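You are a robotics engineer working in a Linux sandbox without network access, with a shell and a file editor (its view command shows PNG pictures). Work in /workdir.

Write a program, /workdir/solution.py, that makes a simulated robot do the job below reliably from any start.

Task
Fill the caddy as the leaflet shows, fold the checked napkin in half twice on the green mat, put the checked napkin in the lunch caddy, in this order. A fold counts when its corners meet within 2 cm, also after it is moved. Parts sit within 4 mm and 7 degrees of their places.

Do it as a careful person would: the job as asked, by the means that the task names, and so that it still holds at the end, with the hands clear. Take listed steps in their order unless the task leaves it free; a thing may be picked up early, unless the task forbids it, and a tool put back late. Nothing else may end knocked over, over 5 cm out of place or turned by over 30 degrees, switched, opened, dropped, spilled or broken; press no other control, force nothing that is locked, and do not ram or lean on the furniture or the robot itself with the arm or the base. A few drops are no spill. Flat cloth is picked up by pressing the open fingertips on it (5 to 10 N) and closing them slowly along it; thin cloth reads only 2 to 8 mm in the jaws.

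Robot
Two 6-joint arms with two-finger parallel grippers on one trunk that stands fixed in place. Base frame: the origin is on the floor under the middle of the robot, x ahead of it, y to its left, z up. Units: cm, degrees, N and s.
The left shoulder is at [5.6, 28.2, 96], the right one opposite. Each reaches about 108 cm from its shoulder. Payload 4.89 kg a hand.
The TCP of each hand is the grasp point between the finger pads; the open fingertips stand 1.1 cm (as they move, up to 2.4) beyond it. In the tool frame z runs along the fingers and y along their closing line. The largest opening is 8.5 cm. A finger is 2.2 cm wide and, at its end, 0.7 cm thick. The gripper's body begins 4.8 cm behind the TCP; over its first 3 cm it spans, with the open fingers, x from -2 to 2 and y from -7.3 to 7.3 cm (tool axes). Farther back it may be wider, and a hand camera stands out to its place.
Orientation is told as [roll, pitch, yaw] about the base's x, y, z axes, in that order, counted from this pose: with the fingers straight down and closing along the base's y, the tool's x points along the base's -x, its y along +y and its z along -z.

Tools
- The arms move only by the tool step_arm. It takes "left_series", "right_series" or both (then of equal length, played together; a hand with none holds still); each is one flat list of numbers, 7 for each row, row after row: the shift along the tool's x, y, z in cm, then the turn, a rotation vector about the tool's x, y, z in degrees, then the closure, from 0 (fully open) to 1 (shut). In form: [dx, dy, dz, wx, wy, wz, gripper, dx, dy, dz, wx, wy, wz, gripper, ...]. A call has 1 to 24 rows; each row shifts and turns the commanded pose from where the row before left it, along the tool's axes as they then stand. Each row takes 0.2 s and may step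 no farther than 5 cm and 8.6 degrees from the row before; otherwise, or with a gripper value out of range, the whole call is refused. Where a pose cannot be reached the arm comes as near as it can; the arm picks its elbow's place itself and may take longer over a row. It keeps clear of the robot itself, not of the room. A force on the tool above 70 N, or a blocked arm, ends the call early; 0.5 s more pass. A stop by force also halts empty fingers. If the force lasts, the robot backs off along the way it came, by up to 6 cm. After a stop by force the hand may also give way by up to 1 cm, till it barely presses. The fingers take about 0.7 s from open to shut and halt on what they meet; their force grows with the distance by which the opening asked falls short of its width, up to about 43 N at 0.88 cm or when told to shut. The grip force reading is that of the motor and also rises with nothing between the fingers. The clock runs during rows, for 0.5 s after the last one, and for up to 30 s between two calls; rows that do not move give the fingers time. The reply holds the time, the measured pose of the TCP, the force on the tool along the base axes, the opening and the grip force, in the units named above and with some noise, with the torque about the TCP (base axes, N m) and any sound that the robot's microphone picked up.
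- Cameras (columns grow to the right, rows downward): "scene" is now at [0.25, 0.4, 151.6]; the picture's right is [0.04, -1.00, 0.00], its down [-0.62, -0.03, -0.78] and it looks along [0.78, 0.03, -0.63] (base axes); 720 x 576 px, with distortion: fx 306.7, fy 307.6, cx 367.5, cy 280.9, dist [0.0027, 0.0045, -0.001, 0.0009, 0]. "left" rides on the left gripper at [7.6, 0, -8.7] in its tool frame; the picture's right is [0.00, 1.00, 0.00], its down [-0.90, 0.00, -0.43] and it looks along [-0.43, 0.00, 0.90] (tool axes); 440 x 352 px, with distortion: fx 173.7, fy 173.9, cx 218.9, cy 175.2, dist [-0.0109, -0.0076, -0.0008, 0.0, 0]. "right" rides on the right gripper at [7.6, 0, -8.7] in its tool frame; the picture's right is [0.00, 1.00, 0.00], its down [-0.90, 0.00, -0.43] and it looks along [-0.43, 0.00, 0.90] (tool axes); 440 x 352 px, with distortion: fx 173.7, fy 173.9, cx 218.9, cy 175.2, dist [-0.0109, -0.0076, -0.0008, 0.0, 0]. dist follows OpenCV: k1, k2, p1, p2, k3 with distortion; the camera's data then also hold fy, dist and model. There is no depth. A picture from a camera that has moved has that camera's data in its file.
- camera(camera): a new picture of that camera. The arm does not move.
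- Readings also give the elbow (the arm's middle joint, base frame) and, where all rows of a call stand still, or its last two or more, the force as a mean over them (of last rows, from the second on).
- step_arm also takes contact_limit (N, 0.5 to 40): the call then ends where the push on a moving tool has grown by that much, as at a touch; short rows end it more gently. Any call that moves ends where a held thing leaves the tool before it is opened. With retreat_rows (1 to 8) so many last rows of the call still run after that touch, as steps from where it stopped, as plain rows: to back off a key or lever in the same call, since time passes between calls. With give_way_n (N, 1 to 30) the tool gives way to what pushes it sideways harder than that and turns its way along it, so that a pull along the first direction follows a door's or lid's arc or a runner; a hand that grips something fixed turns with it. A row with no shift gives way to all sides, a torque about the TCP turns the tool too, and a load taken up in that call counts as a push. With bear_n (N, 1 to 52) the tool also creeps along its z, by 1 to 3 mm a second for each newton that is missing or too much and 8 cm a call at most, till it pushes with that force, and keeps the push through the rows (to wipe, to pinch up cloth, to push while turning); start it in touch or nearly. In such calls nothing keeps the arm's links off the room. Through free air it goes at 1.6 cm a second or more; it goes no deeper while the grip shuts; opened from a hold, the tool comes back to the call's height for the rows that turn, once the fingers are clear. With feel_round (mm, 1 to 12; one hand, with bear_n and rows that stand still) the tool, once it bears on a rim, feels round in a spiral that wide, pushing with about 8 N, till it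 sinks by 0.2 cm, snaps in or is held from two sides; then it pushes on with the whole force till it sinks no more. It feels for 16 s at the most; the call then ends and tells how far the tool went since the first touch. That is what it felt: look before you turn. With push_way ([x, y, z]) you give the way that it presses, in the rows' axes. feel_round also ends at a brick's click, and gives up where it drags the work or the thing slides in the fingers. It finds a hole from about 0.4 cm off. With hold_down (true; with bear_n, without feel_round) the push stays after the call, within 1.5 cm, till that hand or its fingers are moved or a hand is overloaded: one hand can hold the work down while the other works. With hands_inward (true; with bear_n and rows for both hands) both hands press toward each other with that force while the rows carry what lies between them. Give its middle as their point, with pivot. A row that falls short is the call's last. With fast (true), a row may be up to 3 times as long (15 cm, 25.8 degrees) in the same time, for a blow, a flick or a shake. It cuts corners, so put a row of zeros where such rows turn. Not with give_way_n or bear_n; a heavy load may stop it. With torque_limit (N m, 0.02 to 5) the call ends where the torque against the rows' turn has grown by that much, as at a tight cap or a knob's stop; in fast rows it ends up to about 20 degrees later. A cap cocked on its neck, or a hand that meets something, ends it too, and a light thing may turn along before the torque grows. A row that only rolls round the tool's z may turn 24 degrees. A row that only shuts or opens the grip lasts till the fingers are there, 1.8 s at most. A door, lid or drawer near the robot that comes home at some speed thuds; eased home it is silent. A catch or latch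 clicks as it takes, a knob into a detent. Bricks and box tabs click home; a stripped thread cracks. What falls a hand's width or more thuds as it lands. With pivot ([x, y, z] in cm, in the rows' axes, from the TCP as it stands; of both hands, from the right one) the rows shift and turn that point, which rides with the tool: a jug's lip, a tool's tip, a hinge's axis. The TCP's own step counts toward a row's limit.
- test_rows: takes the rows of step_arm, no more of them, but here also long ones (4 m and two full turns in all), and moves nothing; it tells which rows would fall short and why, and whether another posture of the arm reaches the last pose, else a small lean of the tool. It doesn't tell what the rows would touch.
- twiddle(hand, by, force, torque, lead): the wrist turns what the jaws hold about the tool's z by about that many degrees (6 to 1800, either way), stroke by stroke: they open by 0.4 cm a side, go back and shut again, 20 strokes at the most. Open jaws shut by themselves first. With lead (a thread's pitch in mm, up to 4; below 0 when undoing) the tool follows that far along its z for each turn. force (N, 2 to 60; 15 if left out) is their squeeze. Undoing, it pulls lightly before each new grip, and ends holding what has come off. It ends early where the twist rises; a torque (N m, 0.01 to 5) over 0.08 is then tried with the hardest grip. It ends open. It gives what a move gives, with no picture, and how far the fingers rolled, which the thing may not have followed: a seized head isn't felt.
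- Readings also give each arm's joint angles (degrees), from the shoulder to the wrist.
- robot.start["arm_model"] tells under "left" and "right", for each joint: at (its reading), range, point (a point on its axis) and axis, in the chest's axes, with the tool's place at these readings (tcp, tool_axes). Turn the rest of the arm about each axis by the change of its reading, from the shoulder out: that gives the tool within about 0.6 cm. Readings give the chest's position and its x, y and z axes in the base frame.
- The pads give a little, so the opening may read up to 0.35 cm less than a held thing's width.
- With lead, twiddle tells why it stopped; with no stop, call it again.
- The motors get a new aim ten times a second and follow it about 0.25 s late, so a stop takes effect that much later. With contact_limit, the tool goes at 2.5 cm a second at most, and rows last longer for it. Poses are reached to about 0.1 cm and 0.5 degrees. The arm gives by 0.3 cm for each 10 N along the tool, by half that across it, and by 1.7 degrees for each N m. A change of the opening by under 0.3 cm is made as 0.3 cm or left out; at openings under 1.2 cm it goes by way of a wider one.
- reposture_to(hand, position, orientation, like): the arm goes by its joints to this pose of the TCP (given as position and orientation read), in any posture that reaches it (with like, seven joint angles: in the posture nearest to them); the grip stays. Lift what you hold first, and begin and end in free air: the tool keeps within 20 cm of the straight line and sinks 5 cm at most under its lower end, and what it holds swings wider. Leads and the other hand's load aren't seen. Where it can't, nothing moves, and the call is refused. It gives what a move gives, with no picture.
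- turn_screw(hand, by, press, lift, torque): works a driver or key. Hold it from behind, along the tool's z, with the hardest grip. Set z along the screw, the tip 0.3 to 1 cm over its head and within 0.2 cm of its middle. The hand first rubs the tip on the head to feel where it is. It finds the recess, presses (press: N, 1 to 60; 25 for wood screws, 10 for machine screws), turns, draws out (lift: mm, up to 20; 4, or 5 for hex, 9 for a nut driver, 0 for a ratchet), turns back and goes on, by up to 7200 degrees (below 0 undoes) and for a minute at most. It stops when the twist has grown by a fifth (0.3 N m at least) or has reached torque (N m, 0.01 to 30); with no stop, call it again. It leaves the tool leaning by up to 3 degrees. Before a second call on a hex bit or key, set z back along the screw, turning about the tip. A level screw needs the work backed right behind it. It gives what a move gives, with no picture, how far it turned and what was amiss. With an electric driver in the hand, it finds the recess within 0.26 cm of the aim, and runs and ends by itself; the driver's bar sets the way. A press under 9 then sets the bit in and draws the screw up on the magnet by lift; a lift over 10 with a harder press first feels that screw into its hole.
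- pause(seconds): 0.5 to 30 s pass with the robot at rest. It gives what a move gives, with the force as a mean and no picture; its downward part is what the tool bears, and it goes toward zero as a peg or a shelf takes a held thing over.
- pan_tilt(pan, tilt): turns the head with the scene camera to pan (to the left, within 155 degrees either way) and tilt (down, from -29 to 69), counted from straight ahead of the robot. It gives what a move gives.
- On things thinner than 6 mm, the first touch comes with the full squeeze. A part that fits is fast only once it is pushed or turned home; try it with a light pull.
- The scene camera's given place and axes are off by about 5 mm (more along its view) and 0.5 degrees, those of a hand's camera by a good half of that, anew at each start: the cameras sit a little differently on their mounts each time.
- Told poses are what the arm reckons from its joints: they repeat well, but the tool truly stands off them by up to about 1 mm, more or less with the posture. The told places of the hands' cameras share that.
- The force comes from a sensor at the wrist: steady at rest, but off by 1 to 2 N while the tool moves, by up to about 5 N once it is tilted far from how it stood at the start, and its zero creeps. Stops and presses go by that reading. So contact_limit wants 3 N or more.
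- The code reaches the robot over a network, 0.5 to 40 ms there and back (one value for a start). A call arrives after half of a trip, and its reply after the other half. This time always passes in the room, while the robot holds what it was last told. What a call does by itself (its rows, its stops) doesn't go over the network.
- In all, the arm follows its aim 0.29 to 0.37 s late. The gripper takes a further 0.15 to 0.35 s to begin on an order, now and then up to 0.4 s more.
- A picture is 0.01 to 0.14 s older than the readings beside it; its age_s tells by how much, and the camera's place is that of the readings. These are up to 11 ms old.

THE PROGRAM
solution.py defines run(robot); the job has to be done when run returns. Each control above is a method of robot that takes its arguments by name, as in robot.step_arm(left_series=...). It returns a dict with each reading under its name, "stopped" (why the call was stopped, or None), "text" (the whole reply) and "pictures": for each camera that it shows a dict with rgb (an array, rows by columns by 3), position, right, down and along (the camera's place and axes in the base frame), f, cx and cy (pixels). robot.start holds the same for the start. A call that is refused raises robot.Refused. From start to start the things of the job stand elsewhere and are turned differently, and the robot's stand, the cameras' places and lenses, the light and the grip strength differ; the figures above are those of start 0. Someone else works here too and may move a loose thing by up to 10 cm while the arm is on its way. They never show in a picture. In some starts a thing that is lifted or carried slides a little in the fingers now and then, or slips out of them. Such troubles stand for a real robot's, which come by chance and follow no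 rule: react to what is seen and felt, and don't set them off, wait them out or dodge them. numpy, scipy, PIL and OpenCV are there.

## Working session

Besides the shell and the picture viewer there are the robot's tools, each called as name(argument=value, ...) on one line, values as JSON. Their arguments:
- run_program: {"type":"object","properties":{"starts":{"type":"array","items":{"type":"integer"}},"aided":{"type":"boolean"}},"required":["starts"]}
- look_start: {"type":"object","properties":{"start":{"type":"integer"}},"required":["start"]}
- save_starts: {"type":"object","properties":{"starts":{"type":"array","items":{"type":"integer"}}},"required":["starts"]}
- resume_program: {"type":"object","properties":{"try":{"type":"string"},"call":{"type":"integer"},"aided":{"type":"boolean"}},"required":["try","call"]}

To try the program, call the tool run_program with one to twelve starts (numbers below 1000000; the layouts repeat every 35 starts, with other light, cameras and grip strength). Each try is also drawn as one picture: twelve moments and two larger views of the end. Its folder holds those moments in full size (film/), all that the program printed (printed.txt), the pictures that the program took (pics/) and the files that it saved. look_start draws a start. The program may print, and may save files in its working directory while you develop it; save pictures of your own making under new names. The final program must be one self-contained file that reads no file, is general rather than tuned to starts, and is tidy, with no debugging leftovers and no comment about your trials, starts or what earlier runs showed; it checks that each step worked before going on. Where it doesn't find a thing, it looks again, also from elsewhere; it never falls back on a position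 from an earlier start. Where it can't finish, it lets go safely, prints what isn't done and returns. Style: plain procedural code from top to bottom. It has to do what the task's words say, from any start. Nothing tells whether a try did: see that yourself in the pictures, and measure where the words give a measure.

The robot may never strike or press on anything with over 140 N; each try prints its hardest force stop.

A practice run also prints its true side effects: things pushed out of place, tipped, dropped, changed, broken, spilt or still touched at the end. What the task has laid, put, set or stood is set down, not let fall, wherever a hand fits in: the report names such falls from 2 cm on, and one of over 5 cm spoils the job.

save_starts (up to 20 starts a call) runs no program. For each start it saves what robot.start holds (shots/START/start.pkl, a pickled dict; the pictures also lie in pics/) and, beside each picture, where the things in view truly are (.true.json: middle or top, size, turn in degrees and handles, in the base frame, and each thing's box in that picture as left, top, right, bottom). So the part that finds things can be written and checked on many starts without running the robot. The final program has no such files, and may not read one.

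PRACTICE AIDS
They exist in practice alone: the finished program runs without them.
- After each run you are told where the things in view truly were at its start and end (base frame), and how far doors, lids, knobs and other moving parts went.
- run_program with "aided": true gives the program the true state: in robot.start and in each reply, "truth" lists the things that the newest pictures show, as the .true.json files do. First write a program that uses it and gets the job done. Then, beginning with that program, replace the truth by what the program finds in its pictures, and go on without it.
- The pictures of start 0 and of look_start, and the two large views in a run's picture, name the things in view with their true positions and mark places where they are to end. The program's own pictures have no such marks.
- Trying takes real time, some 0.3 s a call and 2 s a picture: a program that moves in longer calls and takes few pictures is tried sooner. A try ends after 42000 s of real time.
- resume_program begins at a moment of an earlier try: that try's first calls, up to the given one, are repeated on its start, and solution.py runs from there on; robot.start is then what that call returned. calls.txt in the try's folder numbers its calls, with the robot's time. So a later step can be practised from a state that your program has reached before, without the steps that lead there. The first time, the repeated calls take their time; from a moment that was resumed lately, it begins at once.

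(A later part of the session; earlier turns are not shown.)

```bash
cd /workdir; cat src/b_motion.py src/c_vision.py
```

```text
# ---------------------------------------------------------------- moving the arms

def unit(vector):
    return np.asarray(vector, float) / np.linalg.norm(vector)


def turned(axis, angle):
    return Rotation.from_rotvec(np.asarray(axis, float) * angle, degrees=True).as_matrix()


def bearing(vector):
    return float(np.degrees(np.arctan2(vector[1], vector[0])))


def hand_axes(tilt=0.0, heading=0.0):
    """Tool axes with the fingers leaning by tilt toward heading and closing across that heading."""
    return Rotation.from_euler('yz', [-tilt, heading], degrees=True).as_matrix() @ FINGERS_DOWN


def reading(hand, name):
    return state['reply'][f'{hand}_{name}']


def measured(hand):
    axes = Rotation.from_euler('xyz', reading(hand, 'orientation'), degrees=True).as_matrix() @ FINGERS_DOWN
    return np.array(reading(hand, 'position'), float), axes


def tip_depth(width):
    """How far the fingertips stand beyond the grasp point at this opening."""
    return np.sqrt(5.75 ** 2 - (width / 2 - 0.57) ** 2) - 3.3


def spare_reach(hand, position, axes):
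    """The length of arm that a pose leaves unused."""
    wrist = position - 24.2 * axes[:, 2] - ARM_BASE[hand]
    offset = 13.4 if hand == 'right' else -13.4
    swing = np.arctan2(wrist[1], wrist[0]) - np.arcsin(offset / max(np.hypot(*wrist[:2]), 14))
    normal = np.array([-np.sin(swing), np.cos(swing), 0])
    return 81.7 - np.linalg.norm(wrist - offset * normal - 10 * unit(np.cross(axes[:, 2], normal)))


def within_reach(hand, position, axes):
    """The pose, drawn back toward the arm's base as far as is needed to reach it."""
    position = np.array(position, float)
    inward = unit((ARM_BASE[hand] - position) * [1, 1, 0])
    while spare_reach(hand, position, axes) < 1.0:
        position = position + 0.5 * inward
    return position, axes


def hand_balls(width):
    """Balls (x, y, z, radius in the tool frame) that cover the gripper and, last, its wrist and camera."""
    h, tip = width / 2, tip_depth(width)
    half = [(x, h + r, tip - back, r) for x in (-0.8, 0, 0.8)
            for back, r in ((0.3, 0.37), (1.0, 0.42), (1.8, 0.5), (2.6, 0.58), (3.4, 0.68))]
    half += [(x, h + 0.8, tip - 4.5, 0.7) for x in (-1.3, 0, 1.3)]
    half += [(x, h + 1.7, tip - 4.4, 0.7) for x in (-0.6, 0.6)]
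    half += [(x, y, z, 0.75) for x in (-0.6, 0.6) for y, z in np.linspace((h + 2.5, tip - 5.1), (6.2, -7.8), 5)]
    half += [(x, y, z, 0.7) for x in (-1.3, 1.3) for y, z in np.linspace((h + 0.8, tip - 4.5), (1.3, -7.7), 5)]
    body = [(0, 0, -7, 2.2), (0, 0, -10, 4.1), (0, 0, -14, 4.2), (0, 0, -19, 4.6), (8.2, 0, -10, 2.4), (5, 0, -11, 1.3)]
    return np.array(half + [(x, -y, z, r) for x, y, z, r in half] + body)


def clearance(position, axes, width, posts):
    """The least gap between the hand and upright cylinders (x, y, radius, top)."""
    balls = hand_balls(width)
    centres = position + balls[:, :3] @ axes.T
    posts = np.array(posts, float).reshape(-1, 4)
    beside = np.linalg.norm(centres[:, None, :2] - posts[:, :2], axis=2) - posts[:, 2]
    above = centres[:, None, 2] - posts[:, 3]
    gap = np.hypot(np.maximum(beside, 0), np.maximum(above, 0)) + np.minimum(np.maximum(beside, above), 0)
    return (gap - balls[:, 3:]).min(initial=99.0)


def play(robot, ways, **options):
    """Run ways (hand: list of position, axes, opening) together; returns why they were stopped, or None."""
    last = {hand: measured(hand) for hand in ways}
    for first in range(0, len(next(iter(ways.values()))), 24):
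        series = {}
        for hand, way in ways.items():
            rows = []
            for position, axes, width in way[first:first + 24]:
                here, here_axes = last[hand]
                rows += [*here_axes.T @ (position - here),
                         *Rotation.from_matrix(here_axes.T @ axes).as_rotvec(degrees=True), 1 - width / WIDE]
                last[hand], state['width'][hand] = (position, axes), width
            series[f'{hand}_series'] = [float(number) for number in rows]
        state['reply'] = robot.step_arm(**series, **options)
        if state['reply']['stopped']:
            if 'as much as was asked' not in state['reply']['stopped']: log('STOP', state['reply']['stopped'])  #DBG
            return state['reply']['stopped']
    for hand in ways:  #DBG
        if 'bear_n' not in options and np.linalg.norm(measured(hand)[0] - last[hand][0]) > 0.5: log('STRAYED', hand, measured(hand)[0] - last[hand][0], [l for l in state['reply']['text'].split('\n') if ': [' not in l and len(l) > 40])  #DBG
    return None


def move(robot, routes, step=3.5, width=None, rest=1, **options):
    """Take each hand through its poses (hand: list of position, axes), all hands reaching theirs together."""
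    ways = {hand: [] for hand in routes}
    last = {hand: measured(hand) for hand in routes}
    for poses in zip(*routes.values()):
        changes = {hand: (np.asarray(position, float) - last[hand][0],
                          Rotation.from_matrix(last[hand][1].T @ axes).as_rotvec(degrees=True))
                   for hand, (position, axes) in zip(routes, poses)}
        rows = max(max(np.linalg.norm(offset) / step, np.linalg.norm(turn) / 7.5) for offset, turn in changes.values())
        for hand, (offset, turn) in changes.items():
            position, axes = last[hand]
            opening = state['width'][hand] if width is None else width
            ways[hand] += [(position + offset * share, axes @ turned(turn, share), opening)
                           for share in np.linspace(0, 1, int(rows) + 2)[1:]]
            last[hand] = ways[hand][-1][:2]
    return play(robot, {hand: way + way[-1:] * rest for hand, way in ways.items()}, **options)


def shift(robot, hands, offset, **options):
    """Move the hands by an offset without turning them."""
    return move(robot, {hand: [(measured(hand)[0] + offset, measured(hand)[1])] for hand in hands}, **options)


def set_jaws(robot, hands, widths, **options):
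    return play(robot, {hand: [(*measured(hand), width) for width in widths] for hand in hands}, **options)


def travel(robot, hand, position, axes, width=None, height=15.0):
    """Go to a pose with an empty hand, at a height over the mat that clears everything on it."""
    here, here_axes = measured(hand)
    position, axes = within_reach(hand, position, axes)
    height += state['table']
    if here[2] < height - 1:
        move(robot, {hand: [within_reach(hand, [*here[:2], height], here_axes)]}, step=3.0, rest=0)
    route = [within_reach(hand, [*position[:2], height], axes)] if position[2] < height - 1 else []
    move(robot, {hand: route + [(position, axes)]}, step=4.0, width=width, rest=2)
    if np.linalg.norm(measured(hand)[0] - position) > 0.5:
        move(robot, {hand: [(position, axes)]})


# ---------------------------------------------------------------- pictures

def eye_of(pic, mount=None):
    """The camera's true place and axes: the told ones, with the right camera's mount error taken out."""
    if mount is None:
        mount = state['mount'] if pic['name'] == 'right' else np.zeros(6)
    axes = np.array([pic['right'], pic['down'], pic['along']]).T
    return pic['position'] + axes @ mount[:3], axes @ turned(mount[3:], 1)


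def project(pic, points, mount=None):
    """Pixels (column, row) of points; those behind the camera land outside the picture."""
    eye, axes = eye_of(pic, mount)
    seen = (np.asarray(points, float) - eye) @ axes
    x, y = np.moveaxis(np.clip(seen[..., :2] / np.maximum(seen[..., 2:], 1e-3), -1.8, 1.8), -1, 0)
    k1, k2, p1, p2, k3 = pic['dist']
    r = np.minimum(x * x + y * y, 3.0)
    grow = 1 + k1 * r + k2 * r ** 2 + k3 * r ** 3
    return np.stack([pic['cx'] + pic['f'] * (x * grow + 2 * p1 * x * y + p2 * (r + 2 * x * x)),
                     pic['cy'] + pic['fy'] * (y * grow + p1 * (r + 2 * y * y) + 2 * p2 * x * y)], -1)


def pick(image, pixels):
    """The image's values at the nearest pixels, its border's for those outside."""
    return image[np.clip(np.rint(pixels[..., 1]), 0, image.shape[0] - 1).astype(int),
                 np.clip(np.rint(pixels[..., 0]), 0, image.shape[1] - 1).astype(int)]


def colour_shares(rgb):
    """For each colour, how surely each pixel has it; the mat's own colour sets the white balance."""
    rgb = cv2.GaussianBlur(rgb, (0, 0), 0.6)
    red, green, blue = np.moveaxis(rgb, -1, 0)
    greenish = (green > 1.03 * red) & (green > 1.1 * blue) & (green > 50)
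    if greenish.mean() > 0.01:
        state['mat colour'] = np.median(rgb[greenish], axis=0)
    logs = np.log((rgb + 6) / (state['mat colour'] + 6))
    spread = np.array([0.08, 0.1, 0.3], np.float32)
    shade = np.stack([logs[..., 0] - logs[..., 1], logs[..., 2] - logs[..., 1], logs.mean(-1)], -1) / spread
    misses = []
    for ends in COLOURS.values():
        first, second = np.array(ends, np.float32) / spread
        along = np.clip((shade - first) @ (second - first) / np.sum((second - first) ** 2), 0, 1)
        misses.append(np.linalg.norm(shade - first - along[..., None] * (second - first), axis=-1))
    weights = np.exp(-2.5 * (misses - np.min(misses, axis=0)))
    return dict(zip(COLOURS, weights / weights.sum(0)))


def take(robot, camera='right'):
    """A new picture, with its colours and a mask of the pixels that the hand leaves free."""
    pic = dict(robot.camera(camera=camera)['pictures'][camera], name=camera)
    pic['rgb'] = pic['rgb'].astype(np.float32)
    pic['colours'] = colour_shares(pic['rgb'])
    free = np.zeros(pic['rgb'].shape[:2], np.uint8)
    free[3:-3, 3:-3] = 1
    if camera != 'scene':
        position, axes = measured(camera)
        balls = hand_balls(reading(camera, 'grip_width'))[:-5]
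        centres = position + balls[:, :3] @ axes.T
        depths = (centres - pic['position']) @ pic['along']
        for pixel, radius in zip(project(pic, centres), balls[:, 3] * pic['f'] / depths):
            cv2.circle(free, tuple(int(v) for v in pixel), int(1.25 * radius + (4 if radius > 13 else 1)), 0, -1)
    pic['free'] = free
    return pic


def ring(foot, axis, height, radius, angles, toward=(1, 0.01, 0.01)):
    """Points round an axis; angles (radians) count from the side that faces the direction toward."""
    front = toward - axis * np.sum(toward * axis, axis=-1, keepdims=True)
    front = (front / np.linalg.norm(front, axis=-1, keepdims=True))[..., None, :]
    angles = np.asarray(angles, float)[:, None]
    side = np.cross(axis, front)
    return (foot + axis * height)[..., None, :] + radius * (np.cos(angles) * front + np.sin(angles) * side)


def free_of(pic, bodies):
    """The picture's mask of free pixels without those that these parts (kind, foot, axis) cover."""
    free = pic['free'].copy()
    for kind, foot, axis in bodies:
        part = PARTS[kind]
        ends = [ring(foot, axis, height, part['radius'] + 0.2, np.arange(12) * np.pi / 6)
                for height in (0, part['height'])]
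        cv2.fillConvexPoly(free, cv2.convexHull(project(pic, np.concatenate(ends)).astype(np.int32)), 0)
    return free


def edge_strengths(pic, pixels, normals, reach):
    """How sharply the colour changes along each normal, in quarter pixels out to reach on both sides."""
    offsets = np.arange(-reach - 2, reach + 2.1, 0.25)
    spots = (pixels[:, None] + normals[:, None] * offsets[:, None]).astype(np.float32)
    values = cv2.remap(pic['rgb'], spots[..., 0], spots[..., 1], cv2.INTER_CUBIC)
    return np.linalg.norm(gaussian_filter1d(values, 2.5, axis=1, order=1), axis=2)[:, 8:-8]


def edge_pixels(pic, free, shape, values):
    """Where a shape's edges should show: pixels, normals and whether each is in free view."""
    pixels, ahead = shape(values, pic)
    along = (ahead - pixels) / np.maximum(np.linalg.norm(ahead - pixels, axis=1, keepdims=True), 1e-9)
    return pixels, along[:, ::-1] * [1, -1], pick(free, pixels) > 0


def search_edges(views, shape, values, spans, count=13):
    """The values, within spans of the given ones, that lay a shape's edges best on those in the views."""
    trials = np.stack(np.meshgrid(*[np.linspace(-span, span, count) for span in spans]), -1).reshape(-1, len(spans))
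    score = np.zeros(len(trials))
    for pic, free in views:
        pixels, normals, seen = edge_pixels(pic, free, shape, values)
        slopes = [((shape(values + nudge, pic)[0] - pixels) * normals).sum(1) / 0.01
                  for nudge in 0.01 * np.eye(len(values))]
        offsets = (trials @ slopes)[:, seen]
        if seen.any():
            reach = int(min(np.abs(offsets).max(), 40)) + 1
            strength = edge_strengths(pic, pixels[seen], normals[seen], reach)
            strength = cv2.GaussianBlur(strength / (strength + 2.5), (13, 1), 2)
            columns = np.clip(np.rint(4 * (offsets + reach)), 0, 8 * reach).astype(int)
            score += strength[np.arange(seen.sum()), columns].sum(1)
    return values + trials[score.argmax()]


def fit_edges(views, shape, values, spreads, reaches=(2.5, 1.5, 1.5)):
    """Fit a shape's values to the edges in views (picture, mask); also gives the share of its edges found."""
    start = values = np.array(values, float)
    for reach in reaches:
        targets, expected = [], 0
        for pic, free in views:
            pixels, normals, seen = edge_pixels(pic, free, shape, values)
            strength = edge_strengths(pic, pixels, normals, reach)
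            best = np.clip(strength.argmax(1), 1, strength.shape[1] - 2)
            before, peak, after = (strength[np.arange(len(best)), best + k] for k in (-1, 0, 1))
            fine = np.clip(0.5 * (before - after) / np.minimum(before - 2 * peak + after, -1e-6), -1, 1)
            found = seen & (peak >= before) & (peak >= after) & (peak > 1.0)
            targets.append((pic, pixels + normals * ((best + fine) / 4 - reach)[:, None], normals, found))
            expected += seen.sum()

        def misses(trial):
            return np.concatenate([((shape(trial, pic)[0] - spots) * normals).sum(1)[found]
                                   for pic, spots, normals, found in targets] + [0.3 * (trial - start) / spreads])

        fit = least_squares(misses, values, loss='cauchy', f_scale=0.4, max_nfev=12)
        values = fit.x
    return values, np.sum(np.abs(fit.fun[:-len(values)]) < 0.7) / max(expected, 20)


def table_grid(low, high, pitch, height=0.0):
    """Points on a level grid between two corners, so high over the mat."""
    x, y = np.meshgrid(np.arange(low[0], high[0], pitch), np.arange(low[1], high[1], pitch), indexing='ij')
    return np.stack([x, y, np.full(x.shape, state['table'] + height)], -1)


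# ---------------------------------------------------------------- the caddy

def on_caddy(points, pose=None):
    """Base frame places of points given in the caddy's frame; a pose is x, y, turn and the mat's height."""
    x, y, turn, table = (*state['caddy'], state['table']) if pose is None else pose
    return np.asarray(points, float) @ turned(UP, turn).T + [x, y, table]


def caddy_edges():
    """Points on the caddy's top edges, and points a little farther along those edges."""
    length, width = CADDY_HALF
    lines = [((length, -width, BLOCK_TOP), (length, width, BLOCK_TOP)),
             ((BLOCK_FRONT, -width + 1, BLOCK_TOP), (BLOCK_FRONT, width - 1, BLOCK_TOP))]
    lines += [((BLOCK_FRONT, y, BLOCK_TOP), (length, y, BLOCK_TOP)) for y in (-width, width)]
    both = []
    for ahead in (0, 0.003):
        shares = np.linspace(0.05, 0.95, 16)[:, None] + ahead
        points = [np.add(first, shares * np.subtract(second, first)) for first, second in lines]
        points += [ring(np.array([x, y, 0]), UP, BLOCK_TOP, radius, np.arange(28) * np.pi / 14 + ahead)
                   for x, y, radius in HOLES.values()]
        both.append(np.concatenate(points))
    return np.array(both)


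CADDY_EDGES = caddy_edges()


def caddy_shape(values, pic):
    return project(pic, on_caddy(CADDY_EDGES, (*values, state['table'])))


def spot_caddy(pic):
    """A rough pose of the caddy: a wooden rectangle of its size with the mat all round it."""
    grid = table_grid((45, -65), (125, 65), 0.5, BLOCK_TOP)
    pixels = project(pic, grid)
    colours = {name: pick(share * pic['free'], pixels) for name, share in pic['colours'].items()}
    wooden = colours['wood'] + colours['orange'] + 0.5 * (colours['grey'] + colours['yellow']) - colours['mat']
    offsets = np.stack(np.meshgrid(*[np.arange(-25, 25.1, 0.5)] * 2, indexing='ij'), -1)
    best = (0.0, None)
    for turn in range(-30, 31, 3):
        beyond = (np.abs(offsets @ turned(UP, turn)[:2, :2]) - CADDY_HALF).max(-1)
        inside, outside = (beyond < 0) & (beyond > -4), (beyond > 0) & (beyond < 4)
        score = cv2.filter2D(wooden.astype(np.float32), -1, inside / inside.sum() - outside / outside.sum(),
                             borderType=cv2.BORDER_CONSTANT)
        if score.max() > best[0]:
            best = (score.max(), np.array([*grid.reshape(-1, 3)[score.argmax(), :2], turn]))
    log('spot_caddy', best)  #DBG
    return best[1] if best[0] > 0.7 else None


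def calibrate(pics):
    """From several views of the caddy, learn the right camera's mount error and the mat's height."""
    def shape(values, pic):
        return project(pic, on_caddy(CADDY_EDGES, values[:4]), values[4:])

    start = [*state['caddy'], state['table'], *state['mount']]
    values, share = fit_edges([(pic, pic['free']) for pic in pics], shape, start,
                              [2, 2, 5, 2, 0.3, 0.3, 0.3, 0.4, 0.4, 0.4], reaches=(6, 4, 3, 2, 1.5, 1.5))
    log('calibrate', values, share)  #DBG
    if share > 0.6:
        state.update(caddy=values[:3], table=values[3], mount=values[4:])
    return share > 0.6


def track_caddy(pic, bodies, spans=(0.6, 0.6, 1.5)):
    """Bring the caddy's pose up to date from one picture; False if it isn't near where it was."""
    views = [(pic, free_of(pic, bodies))]
    start = search_edges(views, caddy_shape, state['caddy'], spans)
    values, share = fit_edges(views, caddy_shape, start, [0.3, 0.3, 0.5])
    log('track', values, share)  #DBG
    if share > 0.5:
        state['caddy'] = values
    return share > 0.5


# ---------------------------------------------------------------- the parts

def part_edges(pic, kind, foot, axis):
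    """Pixels on the edges that a part shows to the camera, and pixels a little farther along them."""
    part, toward = PARTS[kind], eye_of(pic)[0] - foot
    front = unit(toward - axis * (toward @ axis))
    flank = np.arccos(min(part['radius'] / (toward @ front), 0.9))
    spots = [(height, radius, side * angle, 0, 0.01) for height, radius, first, last in part['rings']
             for angle in np.radians(np.linspace(first, last, 6)) for side in (-1, 1)]
    spots += [(height, radius, side * flank, 0.01, 0) for low, high, radius in part['sides']
              for height in np.arange(low, high, 0.5) for side in (-1, 1)]
    height, radius, angle, rise, turn = np.array(spots).T[..., None]
    height, angle = np.array([height, height + rise]), np.array([angle, angle + turn])
    return project(pic, foot + height * axis + radius * (np.cos(angle) * front + np.sin(angle) * np.cross(axis, front)))


def colour_score(views, kind, feet, axis):
    """How well the colours in the views agree with a part of this kind at each of the feet, up to 1."""
    part = PARTS[kind]
    total, weight = 0.0, 0.0
    for pic, free in views:
        toward = eye_of(pic)[0] - feet
        slant = np.linalg.norm(np.cross(toward, axis), axis=-1) - part['radius']
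        trust = np.clip(2.5 * slant / np.linalg.norm(toward, axis=-1), 0, 1) * 20 / np.linalg.norm(toward, axis=-1)
        height, radius, body = part['patches'][1]
        probes = [(*patch, (-0.7, 0, 0.7), 1 / 12) for patch in part['patches']]
        probes += [(height, radius + 0.7, body, (-1.6, 1.6), -0.2), (-0.9, radius, body, (-0.4, 0.4), -0.1)]
        for height, radius, colour, angles, worth in probes:
            pixels = project(pic, ring(feet, axis, height, radius, angles, toward))
            seen = pick(free, pixels) * trust[..., None]
            total = total + worth * (seen * pick(pic['colours'][colour], pixels)).sum(-1)
            weight = weight + max(worth, 0) * seen.sum(-1)
    return total / np.maximum(weight, 0.4)


def fit_standing(views, kind, foot, span=0.8):
    """Refine where an upright part stands; also gives the share of its edges found."""
    def shape(values, pic):
        return part_edges(pic, kind, np.array([*values, foot[2]]), UP)

    values, share = fit_edges(views, shape, search_edges(views, shape, foot[:2], (span, span)), [1, 1])
    return np.array([*values, foot[2]]), share


def fit_held(pic, kind, foot, axis):
    """The foot and axis of a held part, which may have slid along itself or swung between the pads."""
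    position, axes = measured('right')

    def pose(values):
        swing = turned(axes[:, 1], values[1])
        return position + swing @ (foot + values[0] * axis - position), swing @ axis

    def shape(values, pic):
        return part_edges(pic, kind, *pose(values))

    views = [(pic, pic['free'])]
    values, share = fit_edges(views, shape, [0, 0], [0.3, 3])
    other, other_share = fit_edges(views, shape, search_edges(views, shape, np.zeros(2), (1.5, 15), 31), [0.3, 3])
    log('held', kind, values, share, other, other_share)  #DBG
    if other_share > share + 0.12:
        values, share = other, other_share
    if share < 0.35:
        return None
    return (foot, axis) if abs(values[0]) < 0.3 and abs(values[1]) < 2.5 else pose(values)


def resting_height(points):
    """How high over the mat a thing at these places rests: on the mat, in the tray or on the block."""
    local = (points - on_caddy([0, 0, 0])) @ turned(UP, state['caddy'][2])
    within = (np.abs(local[..., :2]) < CADDY_HALF).all(-1)
    return within * np.where(local[..., 0] > BLOCK_FRONT, BLOCK_TOP, FLOOR)


def views_of(pics, foot, bodies):
    """The pictures with masks of what neither the hand nor these other parts hide of a part at foot."""
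    return [(pic, free_of(pic, [body for body in bodies if 1.0 < np.linalg.norm(body[1][:2] - foot[:2]) and
                                np.linalg.norm(body[1] - pic['position']) < np.linalg.norm(foot - pic['position'])]))
            for pic in pics]


def find_parts(pics, wanted, known):
    """Upright parts (kind, foot, axis) of the wanted kinds that the pictures show, other than the known ones."""
    grid = table_grid(state['caddy'][:2] - [28, 42], state['caddy'][:2] + [28, 48], 0.5)
    grid[..., 2] += resting_height(grid)
    views = [(pic, pic['free']) for pic in pics]
    candidates = []
    for kind in set(wanted):
        score = colour_score(views, kind, grid, UP)
        for _, foot, _ in known:
            score[np.linalg.norm(grid[..., :2] - foot[:2], axis=-1) < 3] = 0
        for _ in range(wanted.count(kind) + 3):
            rough = grid.reshape(-1, 3)[score.argmax()]
            if score.max() > 0.35:
                foot, share = fit_standing(views, kind, rough)
                candidates.append((share * colour_score(views, kind, foot, UP), kind, foot))
            score[np.linalg.norm(grid - rough, axis=-1) < 2.5] = 0
    found = []
    for worth, kind, foot in sorted(candidates, key=lambda candidate: -candidate[0]):
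        crowded = any(np.linalg.norm(foot[:2] - other[:2]) < PARTS[kind]['radius'] + PARTS[name]['radius'] - 0.6
                      for name, other, _ in found + known)
        taken = worth > 0.27 and not crowded and [name for name, _, _ in found].count(kind) < wanted.count(kind)  #DBG
        if taken or worth > 0.15: log('  cand', kind, foot, worth, 'TAKEN' if taken else '')  #DBG
        if worth > 0.27 and not crowded and [name for name, _, _ in found].count(kind) < wanted.count(kind):
            found.append((kind, foot, UP))
    return found
```

```bash
cd /workdir; cat src/d_fill.py src/z_run.py; cat dev/hooks.py dev/harness.py
```

```text
# ---------------------------------------------------------------- filling the caddy

def seat_of(hole, level):
    return on_caddy([*HOLES[hole][:2], level])


def seated_bodies():
    return [(kind, seat_of(hole, level), UP) for kind, hole, level in LEAFLET[:state['seated']]]


def posts_of(bodies):
    """Upright cylinders (x, y, radius, top) that stand for the caddy and these parts."""
    length, width = CADDY_HALF - 0.4
    wall = [(x, y, RIM) for x in np.arange(-length, BLOCK_FRONT, 1) for y in (-width, width)]
    wall += [(-length, y, RIM) for y in np.arange(-width, width, 1)]
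    block = [(x, y, BLOCK_TOP) for x in np.linspace(BLOCK_FRONT + 2, length - 1.6, 4) for y in np.linspace(-9.3, 9.3, 7)]
    posts = [(x, y, 0.5, top) for x, y, top in on_caddy(wall)] + [(x, y, 2.0, top) for x, y, top in on_caddy(block)]
    for kind, foot, axis in bodies:
        part = PARTS[kind]
        posts.append((*foot[:2], part['radius'], foot[2] + part['height']))
    return np.array(posts)


def look_from(robot, place, tilt, heading):
    """A picture from the right hand at a place in the caddy's frame."""
    travel(robot, 'right', on_caddy(place), hand_axes(tilt, heading + state['caddy'][2]), WIDE)
    return take(robot)


def find_caddy(robot):
    """Look over the table, from one place after another, till the caddy is found."""
    for y in (-13, -35, 10, 30):
        travel(robot, 'right', [74, y, state['table'] + 30], hand_axes(5))
        pic = take(robot)
        rough = spot_caddy(pic)
        if rough is not None:
            state['caddy'] = rough
            if track_caddy(pic, seated_bodies(), (1.5, 1.5, 3)):
                return True
    return False


def learn_camera(robot):
    """Calibrate the right camera on the caddy's holes; gives the pictures taken, or None."""
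    views = [((-6, 0, 28), 5, 0), ((6, 0, 20), 18, 0), ((9, -7, 17), 25, -55), ((10, 0, 15), 38, 5), ((8, 6, 17), 25, 70)]
    for _ in range(3):
        if find_caddy(robot):
            pics = [look_from(robot, *view) for view in views]
            if calibrate(pics) and all(track_caddy(pic, []) for pic in pics[:2]):
                return pics[:1]
    return None


def survey(robot, pics=()):
    """Find the parts that are still to be seated, from more and more places while some are missing."""
    wanted = [kind for kind, _, _ in LEAFLET[state['seated']:]]
    pics = list(pics) or [look_from(robot, (-6, 0, 28), 5, 0)]
    if not track_caddy(pics[0], seated_bodies()):
        if not find_caddy(robot):
            return
        pics = [look_from(robot, (-6, 0, 28), 5, 0)]
    rounds = [[((-8, -20, 22), 18, 10), ((-8, 18, 22), 22, 25)],
              [((-16, 24, 20), 15, -10), ((-16, 0, 20), 15, 0), ((-16, -26, 20), 15, 10)],
              [((4, -24, 20), 25, 10), ((4, 22, 20), 35, 20)]]
    for views in rounds:
        pics += [look_from(robot, *view) for view in views]
        state['loose'] = find_parts(pics, wanted, seated_bodies())
        if len(state['loose']) == len(wanted):
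            break
    report_loose()  #DBG


def plan_grasp(kind, seat):
    """The loose part of this kind, and the tilt and headings to pick and to seat it, that leave the most room."""
    part, best = PARTS[kind], (0.1, None)
    around_seat = posts_of([body for body in seated_bodies() if np.linalg.norm(body[1][:2] - seat[:2]) > 1])

    def options(foot, tilt, slack, posts):
        grasp = foot + UP * part['hold']
        top = np.array([*grasp[:2], state['table'] + part['hold'] + 11.5])
        return [(clearance(grasp, axes, 2 * part['radius'] + slack, posts), heading)
                for heading in range(-80, 111, 5) for axes in [hand_axes(tilt, heading)]
                if min(spare_reach('right', grasp, axes), spare_reach('right', top, axes)) > 0.8]

    for tilt in (20, 26, 32, 38):
        seatings = [option for option in options(seat, tilt, 0.9, around_seat) if -50 <= option[1] <= 65]
        if not seatings:
            continue
        seat_room, seat_heading = max(seatings, key=lambda option: min(option[0], 1.2) - 0.002 * abs(option[1] - 10))
        for index, (name, foot, _) in enumerate(state['loose']):
            if name == kind:
                others = posts_of(seated_bodies() + state['loose'][:index] + state['loose'][index + 1:])
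                for room, heading in options(foot, tilt, 1.8, others):
                    worth = min(seat_room, room, 1.2) + 0.2 * min(room, 2) - 0.002 * (abs(heading - seat_heading) + tilt - 20)
                    if worth > best[0]:
                        best = (worth, (index, tilt, heading, seat_heading))
    return best[1]


def still_there(pic, index, span):
    """Where a loose part stands by this picture, or None if it isn't at its place any more."""
    kind, foot, axis = state['loose'][index]
    views = views_of([pic], foot, state['loose'] + seated_bodies())
    foot, share = fit_standing(views, kind, foot, span)
    colour = colour_score(views, kind, foot, axis)
    log('there', kind, foot - state['loose'][index][1], share, colour)  #DBG
    return foot if share > 0.4 and colour > 0.3 else None


def others_moved(pic, index):
    """Whether a part near the one to be picked has left the place where the picture should show it."""
    for kind, foot, axis in state['loose']:
        if 1 < np.linalg.norm(foot - state['loose'][index][1]) < 18:
            views = views_of([pic], foot, state['loose'] + seated_bodies())
            pixels = part_edges(pic, kind, foot, axis)[0]
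            oblique = np.linalg.norm(foot[:2] - pic['position'][:2]) > 9
            if oblique and pick(views[0][1], pixels).mean() > 0.9 and colour_score(views, kind, foot, axis) < 0.15:
                log('OTHER MOVED', kind, foot)  #DBG
                return True
    return False


def holding(kind):
    return reading('right', 'grip_width') > 2 * PARTS[kind]['radius'] - 0.55 and reading('right', 'gripper_force') > 5


def pick_up(robot, index, axes):
    """Grasp a loose part; gives its foot and axis in the tool's frame, or None if it wasn't there to grasp."""
    kind, foot, _ = state['loose'][index]
    part = PARTS[kind]
    travel(robot, 'right', [*foot[:2], state['table'] + part['hold'] + 10.5], axes, 2 * part['radius'] + 1.8)
    pic = take(robot)
    foot = still_there(pic, index, 0.8)
    if foot is None or others_moved(pic, index):
        return None
    for _ in range(2):
        state['loose'][index] = (kind, foot, UP)
        if move(robot, {'right': [(foot + UP * part['hold'], axes)]}, step=1.0, contact_limit=10):
            return None
        foot = still_there(take(robot), index, 0.5)
        if foot is None:
            return None
        if np.linalg.norm(foot + UP * part['hold'] - measured('right')[0]) < 0.35:
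            break
    set_jaws(robot, ['right'], [2 * part['radius'] - 0.7])
    log('grip', reading('right', 'grip_width'), reading('right', 'gripper_force'))  #DBG
    if not holding(kind):
        set_jaws(robot, ['right'], [2 * part['radius'] + 1.8])
        return None
    del state['loose'][index]
    position, axes = measured('right')
    return (axes.T @ (foot - position)) * [1, 0, 1], axes.T @ UP


def carrying_pose(grasp, foot, heading):
    """The hand's pose that holds a part, with this foot and axis in the tool's frame, upright at foot."""
    axes = hand_axes(np.degrees(np.arctan2(-grasp[1][0], -grasp[1][2])), heading)
    return foot - axes @ grasp[0], axes


def held_pose(grasp):
    position, axes = measured('right')
    return position + axes @ grasp[0], axes @ grasp[1]


def carry(robot, kind, grasp, goal, heading):
    """Lift the held part over what stands in its way and bring it over goal; False if it was lost."""
    foot = held_pose(grasp)[0]
    heading_now = bearing(np.cross(measured('right')[1][:, 1], UP))
    posts = posts_of(seated_bodies() + state['loose'])
    way = np.linspace([*foot[:2], heading_now], [*goal[:2], heading], 16)
    gaps = np.linalg.norm(way[:, None, :2] - posts[:, :2], axis=2).min(0) - posts[:, 2] - PARTS[kind]['radius']
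    height = max(posts[gaps < 1.5, 3].max(initial=0) + 1.5, goal[2] + 1.5, foot[2])
    while min(clearance(*carrying_pose(grasp, np.array([x, y, height]), turn), state['width']['right'] + 0.7, posts)
              for x, y, turn in way) < 1.0:
        height += 0.5
    route = [carrying_pose(grasp, np.array([*spot[:2], height]), turn) for spot, turn in ((foot, heading_now), (goal, heading))]
    log('carry', kind, 'height', height - state['table'])  #DBG
    return not (move(robot, {'right': route[:1]}, step=1.5, rest=0) or move(robot, {'right': route[1:]}, step=3.0, rest=2)) and holding(kind)


def lower(robot, grasp, goal, heading, depth):
    """Lower the held part toward goal, the last depth by touch; gives how far short of goal it stopped."""
    over = carrying_pose(grasp, goal + UP * (depth + 0.6), heading)
    move(robot, {'right': [over]}, step=1.5, contact_limit=6)
    if np.linalg.norm(measured('right')[0] - over[0]) < 0.5:
        move(robot, {'right': [over]}, rest=0) if np.linalg.norm((measured('right')[0] - over[0])[:2]) > 0.06 else None
        move(robot, {'right': [carrying_pose(grasp, goal - UP * 0.5, heading)]}, step=0.25, rest=0, contact_limit=5)
    return held_pose(grasp)[0][2] - goal[2]


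def release(robot, kind):
    set_jaws(robot, ['right'], [2 * PARTS[kind]['radius'] + 0.9])
    position, axes = measured('right')
    move(robot, {'right': [within_reach('right', [*position[:2], state['table'] + 17], axes)]}, step=2.5, rest=2)


def free_spot(kind, grasp, heading):
    """The place on the mat beside the caddy that has the most room for a held part and the hand."""
    posts = posts_of(seated_bodies() + state['loose'])
    spots = on_caddy([(x, side * y, 0) for x in range(-14, 1, 2) for y in range(16, 27, 2) for side in (-1, 1)])

    def room(spot):
        pose = carrying_pose(grasp, spot, heading)
        beside = (np.linalg.norm(posts[:, :2] - spot[:2], axis=1) - posts[:, 2]).min() - PARTS[kind]['radius']
        return min(beside, clearance(*pose, 2 * PARTS[kind]['radius'] + 1.8, posts), spare_reach('right', pose[0] + UP * 11, pose[1]))

    return max(spots, key=room)


def set_aside(robot, kind, grasp, heading):
    """Stand the held part on a free place of the mat."""
    spot = free_spot(kind, grasp, heading)
    log('SET ASIDE', kind, spot)  #DBG
    if carry(robot, kind, grasp, spot, heading):
        lower(robot, grasp, spot, heading, 2.0)
    release(robot, kind)


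def insert(robot, grasp, heading, kind, hole, level):
    """Put the held part in its place; True once it has gone all the way down and has been let go."""
    depth = BLOCK_TOP - FLOOR if level == FLOOR else 0.9
    ahead = turned(UP, heading)[:, 0]
    if not carry(robot, kind, grasp, seat_of(hole, level) + UP * (depth + 1.0), heading):
        return False
    for nudge in (0, 0, 0.2, -0.2, 0.4, -0.4):
        pic = take(robot)
        pose = fit_held(pic, kind, *held_pose(grasp))
        if pose is None or not track_caddy(pic, seated_bodies() + [(kind, *pose)]):
            break
        position, axes = measured('right')
        grasp = (axes.T @ (pose[0] - position), axes.T @ pose[1])
        seat = seat_of(hole, level) + nudge * ahead
        if spare_reach('right', *carrying_pose(grasp, seat + UP * (depth + 1.5), heading)) < 0.3:
            break
        short = lower(robot, grasp, seat, heading, depth)
        log('lowered', kind, 'short', short, reading('right', 'force'), reading('right', 'grip_width'))  #DBG
        if short < 0.4 * depth + 0.1 or not holding(kind):
            release(robot, kind)
            return True
        shift(robot, ['right'], UP * 1.5, step=1.0, rest=2)
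    if holding(kind):
        set_aside(robot, kind, grasp, heading)
    return False


def sits_right(pic, kind, hole, level):
    """Whether the picture shows a part at its place in the caddy."""
    seat = seat_of(hole, level)
    views = views_of([pic], seat, seated_bodies())
    sunk = project(pic, ring(seat, UP, BLOCK_TOP - FLOOR if level == FLOOR else 0.9, PARTS[kind]['radius'], np.arange(12) * np.pi / 6))
    foot, share = fit_standing(views, kind, seat, 0.4)
    log('sits', kind, foot - seat, share)  #DBG
    return share > 0.3 and np.linalg.norm(foot - seat) < 0.5


def fill_caddy(robot):
    """Seat the parts in the leaflet's order; True if all of them sit."""
    pics = learn_camera(robot)
    if pics is None:
        return False
    survey(robot, pics)
    for kind, hole, level in LEAFLET:
        for _ in range(6):
            plan = plan_grasp(kind, seat_of(hole, level))
            log('PLAN', kind, plan and (state['loose'][plan[0]][1], plan[1:]))  #DBG
            if plan is not None:
                index, tilt, heading, seat_heading = plan
                grasp = pick_up(robot, index, hand_axes(tilt, heading))
                if grasp is not None and insert(robot, grasp, seat_heading, kind, hole, level):
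                    if sits_right(take(robot), kind, hole, level):
                        state['seated'] += 1
                        break
            robot.pause(seconds=2)
            log('RETRY', kind)  #DBG
            survey(robot)
        else:
            return False
    return True


def run(robot):
    state.update({'reply': robot.start, 'width': {hand: WIDE for hand in HANDS}, 'mount': np.zeros(6), 'table': 74.0,
                  'mat colour': np.array([120, 145, 105], np.float32), 'seated': 0, 'loose': []})
    move(robot, {'left': [([58, 50, 104], hand_axes())]})
    if not fill_caddy(robot):
        print('Not done: the caddy is not filled.')
        return


# ---- development hooks
import pickle as _pickle, time as _time
np.set_printoptions(precision=2, suppress=True, linewidth=200)
_KIND = {'enamel cup': 'cup', 'oil bottle': 'oil', 'salt shaker': 'salt', 'pepper shaker': 'pepper', 'dill shaker': 'dill', 'match safe': 'matches'}
_dev = {'calls': 0, 'truth': [], 'file': None}
def _fmt(a):
    if isinstance(a, (float, np.floating)): return f'{a:.2f}'
    if isinstance(a, (tuple, list)): return '(' + ' '.join(_fmt(b) for b in a) + ')'
    return str(a)
def log(*a):
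    with open('log.txt', 'a') as f: f.write(f"{_dev['calls']:3d} {state['reply'].get('time_s', 0):6.1f} " + ' '.join(_fmt(b) for b in a) + '\n')
def report_loose():
    log('LOOSE', [(k, f[:2], a[2]) for k, f, a in state['loose']])
class _Proxy:
    def __init__(s, robot): s.r = robot; s.start = robot.start; s.Refused = robot.Refused
    def __getattr__(s, name):
        def call(**k):
            _dev['calls'] += 1
            r = getattr(s.r, name)(**k)
            if name == 'camera':
                tr = r.get('truth'); tr = (tr['things'] if isinstance(tr, dict) else tr) or []
                _dev['truth'] = tr
                _pickle.dump({'pic': r['pictures'][k['camera']], 'cam': k['camera'], 'truth': tr, 'state': {a: b for a, b in state.items() if a != 'reply'},
                              'r': {a: b for a, b in state['reply'].items() if a not in ('pictures', 'truth')}}, open(f"c{_dev['calls']:03d}.pkl", 'wb'))
                for t in tr:
                    if t['name'] in _KIND and 'centre' in t and k['camera'] == 'right':
                        p, A = measured('right'); d = np.array(t['centre']) - p
                        if np.linalg.norm(d) < 5.5 or t['tilt'] > 2: log('   true', _KIND[t['name']], t['centre'], 'rel', d, 'tilt', t['tilt'], 'yaw', t['yaw'])
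                    if t['name'] == 'checked napkin' and state['seated'] == 9:
                        c = np.array(t['own_corners']); dd = lambda i, j: float(np.linalg.norm(c[i] - c[j]))
                        log('   true napkin', t['own_corners'], 'top', t['top_z'], 'open', t['lies_open'], 'pairs', dd(0, 3), dd(1, 2), 'all', max(dd(i, j) for i in range(4) for j in range(4)))
            else:
                heard = [l for l in r.get('text', '').split('\n') if 'thud' in l or 'click' in l or 'sound' in l]
                if heard: log('HEARD', heard)
            return r
        return call
_run = run
def run(robot):
    t = _time.time()
    try: _run(_Proxy(robot))
    finally: log('END real', _time.time() - t)
"""Load the sources with a fake robot that replays saved pictures."""
import pickle,glob,numpy as np,sys,time,cv2
np.set_printoptions(precision=2,suppress=True,linewidth=170)
VERB=[False]
def log(*a):
    if VERB[0]: print(*a)
for f in sorted(glob.glob('/workdir/src/[a-z]_*.py')): exec(compile(open(f).read(),f,'exec'))
class Fake:
    def __init__(s,d): s.d=d
    def camera(s,camera): return {'pictures':{camera:s.d['pic']}}
def load(f,cam='right'):
    d=pickle.load(open(f,'rb')); state['reply']=d['r']; p=take(Fake(d),d.get('cam',cam))
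    tr=d.get('truth'); p['truth']=(tr['things'] if isinstance(tr,dict) else tr) or []; p['r']=d['r']; p['d']=d
    return p
def reset(): state.update(mount=np.zeros(6),table=74.0,caddy=None); state['mat colour']=np.array([120,140,100.],np.float32)
KIND={'enamel cup':'cup','oil bottle':'oil','salt shaker':'salt','pepper shaker':'pepper','dill shaker':'dill','match safe':'matches'}
PAL={'mat':(60,140,60),'blue':(0,0,255),'black':(0,0,0),'green':(0,255,0),'grey':(200,200,200),'yellow':(255,255,0),'orange':(255,128,0),'red':(255,0,0),'wood':(160,120,70)}
def labels(p): return sum(p['colours'][k][...,None]*np.array(PAL[k]) for k in PAL)
def save(ims,cols,out='/workdir/dev/a.png',flip=True):
    ims=[np.clip(i,0,255).astype(np.uint8)[::-1,::-1] if flip else np.clip(i,0,255).astype(np.uint8) for i in ims]
    while len(ims)%cols: ims.append(ims[0]*0)
    cv2.imwrite(out,np.vstack([np.hstack(ims[i:i+cols]) for i in range(0,len(ims),cols)])[...,::-1])
def report_loose(): log('LOOSE',[(k,f[:2].round(2)) for k,f,a in state['loose']])
def truth_parts(p): return [(KIND[t['name']],np.array(t['centre'])-UP*PARTS[KIND[t['name']]]['height']/2) for t in p['truth'] if t['name'] in KIND and 'centre' in t]
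def loadc(f):
    d=pickle.load(open(f,'rb')); state.update(d['state']); return load(f)
```

```bash
cd /workdir; for s in 100 101 104; do echo == $s; grep -n "sits" runs/015_start$s/log.txt | head -12; done; grep -h "sits" runs/015_start{11,18,102,103,105}/log.txt | awk '{print}' | head -50
```

```text
== 100
51: 44   79.8 sits cup [-0.03  0.13  0.  ] 0.64
62: 58  108.8 sits cup [-0.03  0.07  0.  ] 0.66
73: 71  132.8 sits cup [0.11 0.12 0.  ] 0.81
84: 85  157.9 sits cup [-0. -0.  0.] 0.89
95: 98  180.7 sits oil [-0.03 -0.03  0.  ] 0.78
106:111  204.9 sits salt [0.17 0.04 0.  ] 0.53
117:124  228.6 sits pepper [-0.05  0.13  0.  ] 0.42
128:137  254.0 sits dill [0.54 0.55 0.  ] 0.47
== 101
29: 30   53.4 sits cup [-0.05  0.12  0.  ] 0.61
40: 44   81.7 sits cup [-0.04  0.08  0.  ] 0.65
51: 58  107.8 sits cup [-0.07  0.09  0.  ] 0.81
103:105  207.3 sits cup [-0.18  0.02  0.  ] 0.70
153:151  291.5 sits oil [-0.09 -0.    0.  ] 0.78
164:164  316.1 sits salt [0.06 0.06 0.  ] 0.67
175:178  342.7 sits pepper [0.   0.16 0.  ] 0.50
186:192  369.5 sits dill [0.54 0.52 0.  ] 0.42
== 104
29: 30   50.8 sits cup [-0.04  0.05  0.  ] 0.70
40: 44   79.3 sits cup [-0.    0.06  0.  ] 0.64
51: 57  102.3 sits cup [-0.03  0.04  0.  ] 0.77
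62: 71  128.0 sits cup [0.1  0.02 0.  ] 0.82
73: 85  150.4 sits oil [ 0.08 -0.04  0.  ] 0.66
84: 98  174.0 sits salt [0.05 0.   0.  ] 0.62
95:112  199.5 sits pepper [0.1  0.04 0.  ] 0.52
106:125  224.2 sits dill [0.63 0.48 0.  ] 0.43
 30   52.1 sits cup [0.01 0.1  0.  ] 0.69
 43   79.2 sits cup [-0.02  0.12  0.  ] 0.72
 56  104.0 sits cup [-0.08  0.09  0.  ] 0.74
 69  127.2 sits cup [-0.09  0.08  0.  ] 0.89
102  188.9 sits oil [-0.17  0.04  0.  ] 0.75
116  213.8 sits salt [0.11 0.1  0.  ] 0.65
129  237.2 sits pepper [0.06 0.11 0.  ] 0.38
142  262.0 sits dill [-0.05  0.04  0.  ] 0.42
155  284.9 sits matches [-0.02  0.07  0.  ] 0.60
 31   52.4 sits cup [-0.03  0.01  0.  ] 0.65
 45   80.5 sits cup [ 0.15 -0.09  0.  ] 0.70
 58  101.9 sits cup [ 0.02 -0.05  0.  ] 0.73
 72  126.7 sits cup [0.07 0.09 0.  ] 0.88
 86  150.2 sits oil [0.05 0.06 0.  ] 0.75
145  245.6 sits salt [ 0.06 -0.04  0.  ] 0.67
159  269.9 sits pepper [-0.01 -0.01  0.  ] 0.52
172  295.2 sits dill [0.11 0.07 0.  ] 0.48
185  318.4 sits matches [ 0.06 -0.09  0.  ] 0.70
 30   53.5 sits cup [ 0.05 -0.06  0.  ] 0.65
 44   81.7 sits cup [ 0.04 -0.1   0.  ] 0.68
 57  105.3 sits cup [-0.18 -0.09  0.  ] 0.64
 70  129.3 sits cup [-0.04  0.01  0.  ] 0.86
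 84  152.7 sits oil [ 0.03 -0.02  0.  ] 0.70
 97  176.2 sits salt [-0.02 -0.13  0.  ] 0.73
110  201.4 sits pepper [ 0.03 -0.03  0.  ] 0.47
123  226.7 sits dill [0.07 0.04 0.  ] 0.38
136  250.4 sits matches [-0.01  0.08  0.  ] 0.64
 30   57.1 sits cup [ 0.06 -0.04  0.  ] 0.66
 44   84.3 sits cup [-0.05 -0.1   0.  ] 0.68
 58  109.0 sits cup [-0.02 -0.02  0.  ] 0.72
 72  133.8 sits cup [ 0.05 -0.03  0.  ] 0.86
 85  156.3 sits oil [ 0.08 -0.05  0.  ] 0.67
110  194.2 sits salt [-0.01 -0.05  0.  ] 0.65
123  217.9 sits pepper [-0.07 -0.07  0.  ] 0.45
136  243.1 sits dill [0.09 0.04 0.  ] 0.47
149  266.7 sits matches [-0.03  0.04  0.  ] 0.50
 31   53.0 sits cup [ 0.01 -0.03  0.  ] 0.59
 45   81.8 sits cup [0.08 0.02 0.  ] 0.65
 58  104.3 sits cup [ 0.02 -0.02  0.  ] 0.86
 72  129.9 sits cup [0.01 0.01 0.  ] 0.82
 85  152.9 sits oil [-0.02  0.03  0.  ] 0.72
 98  177.7 sits salt [ 0.06 -0.05  0.  ] 0.67
112  202.5 sits pepper [-0.1  -0.11  0.  ] 0.48
126  228.5 sits dill [-0.13 -0.16  0.  ] 0.47
140  252.8 sits matches [-0.13  0.    0.  ] 0.42
```

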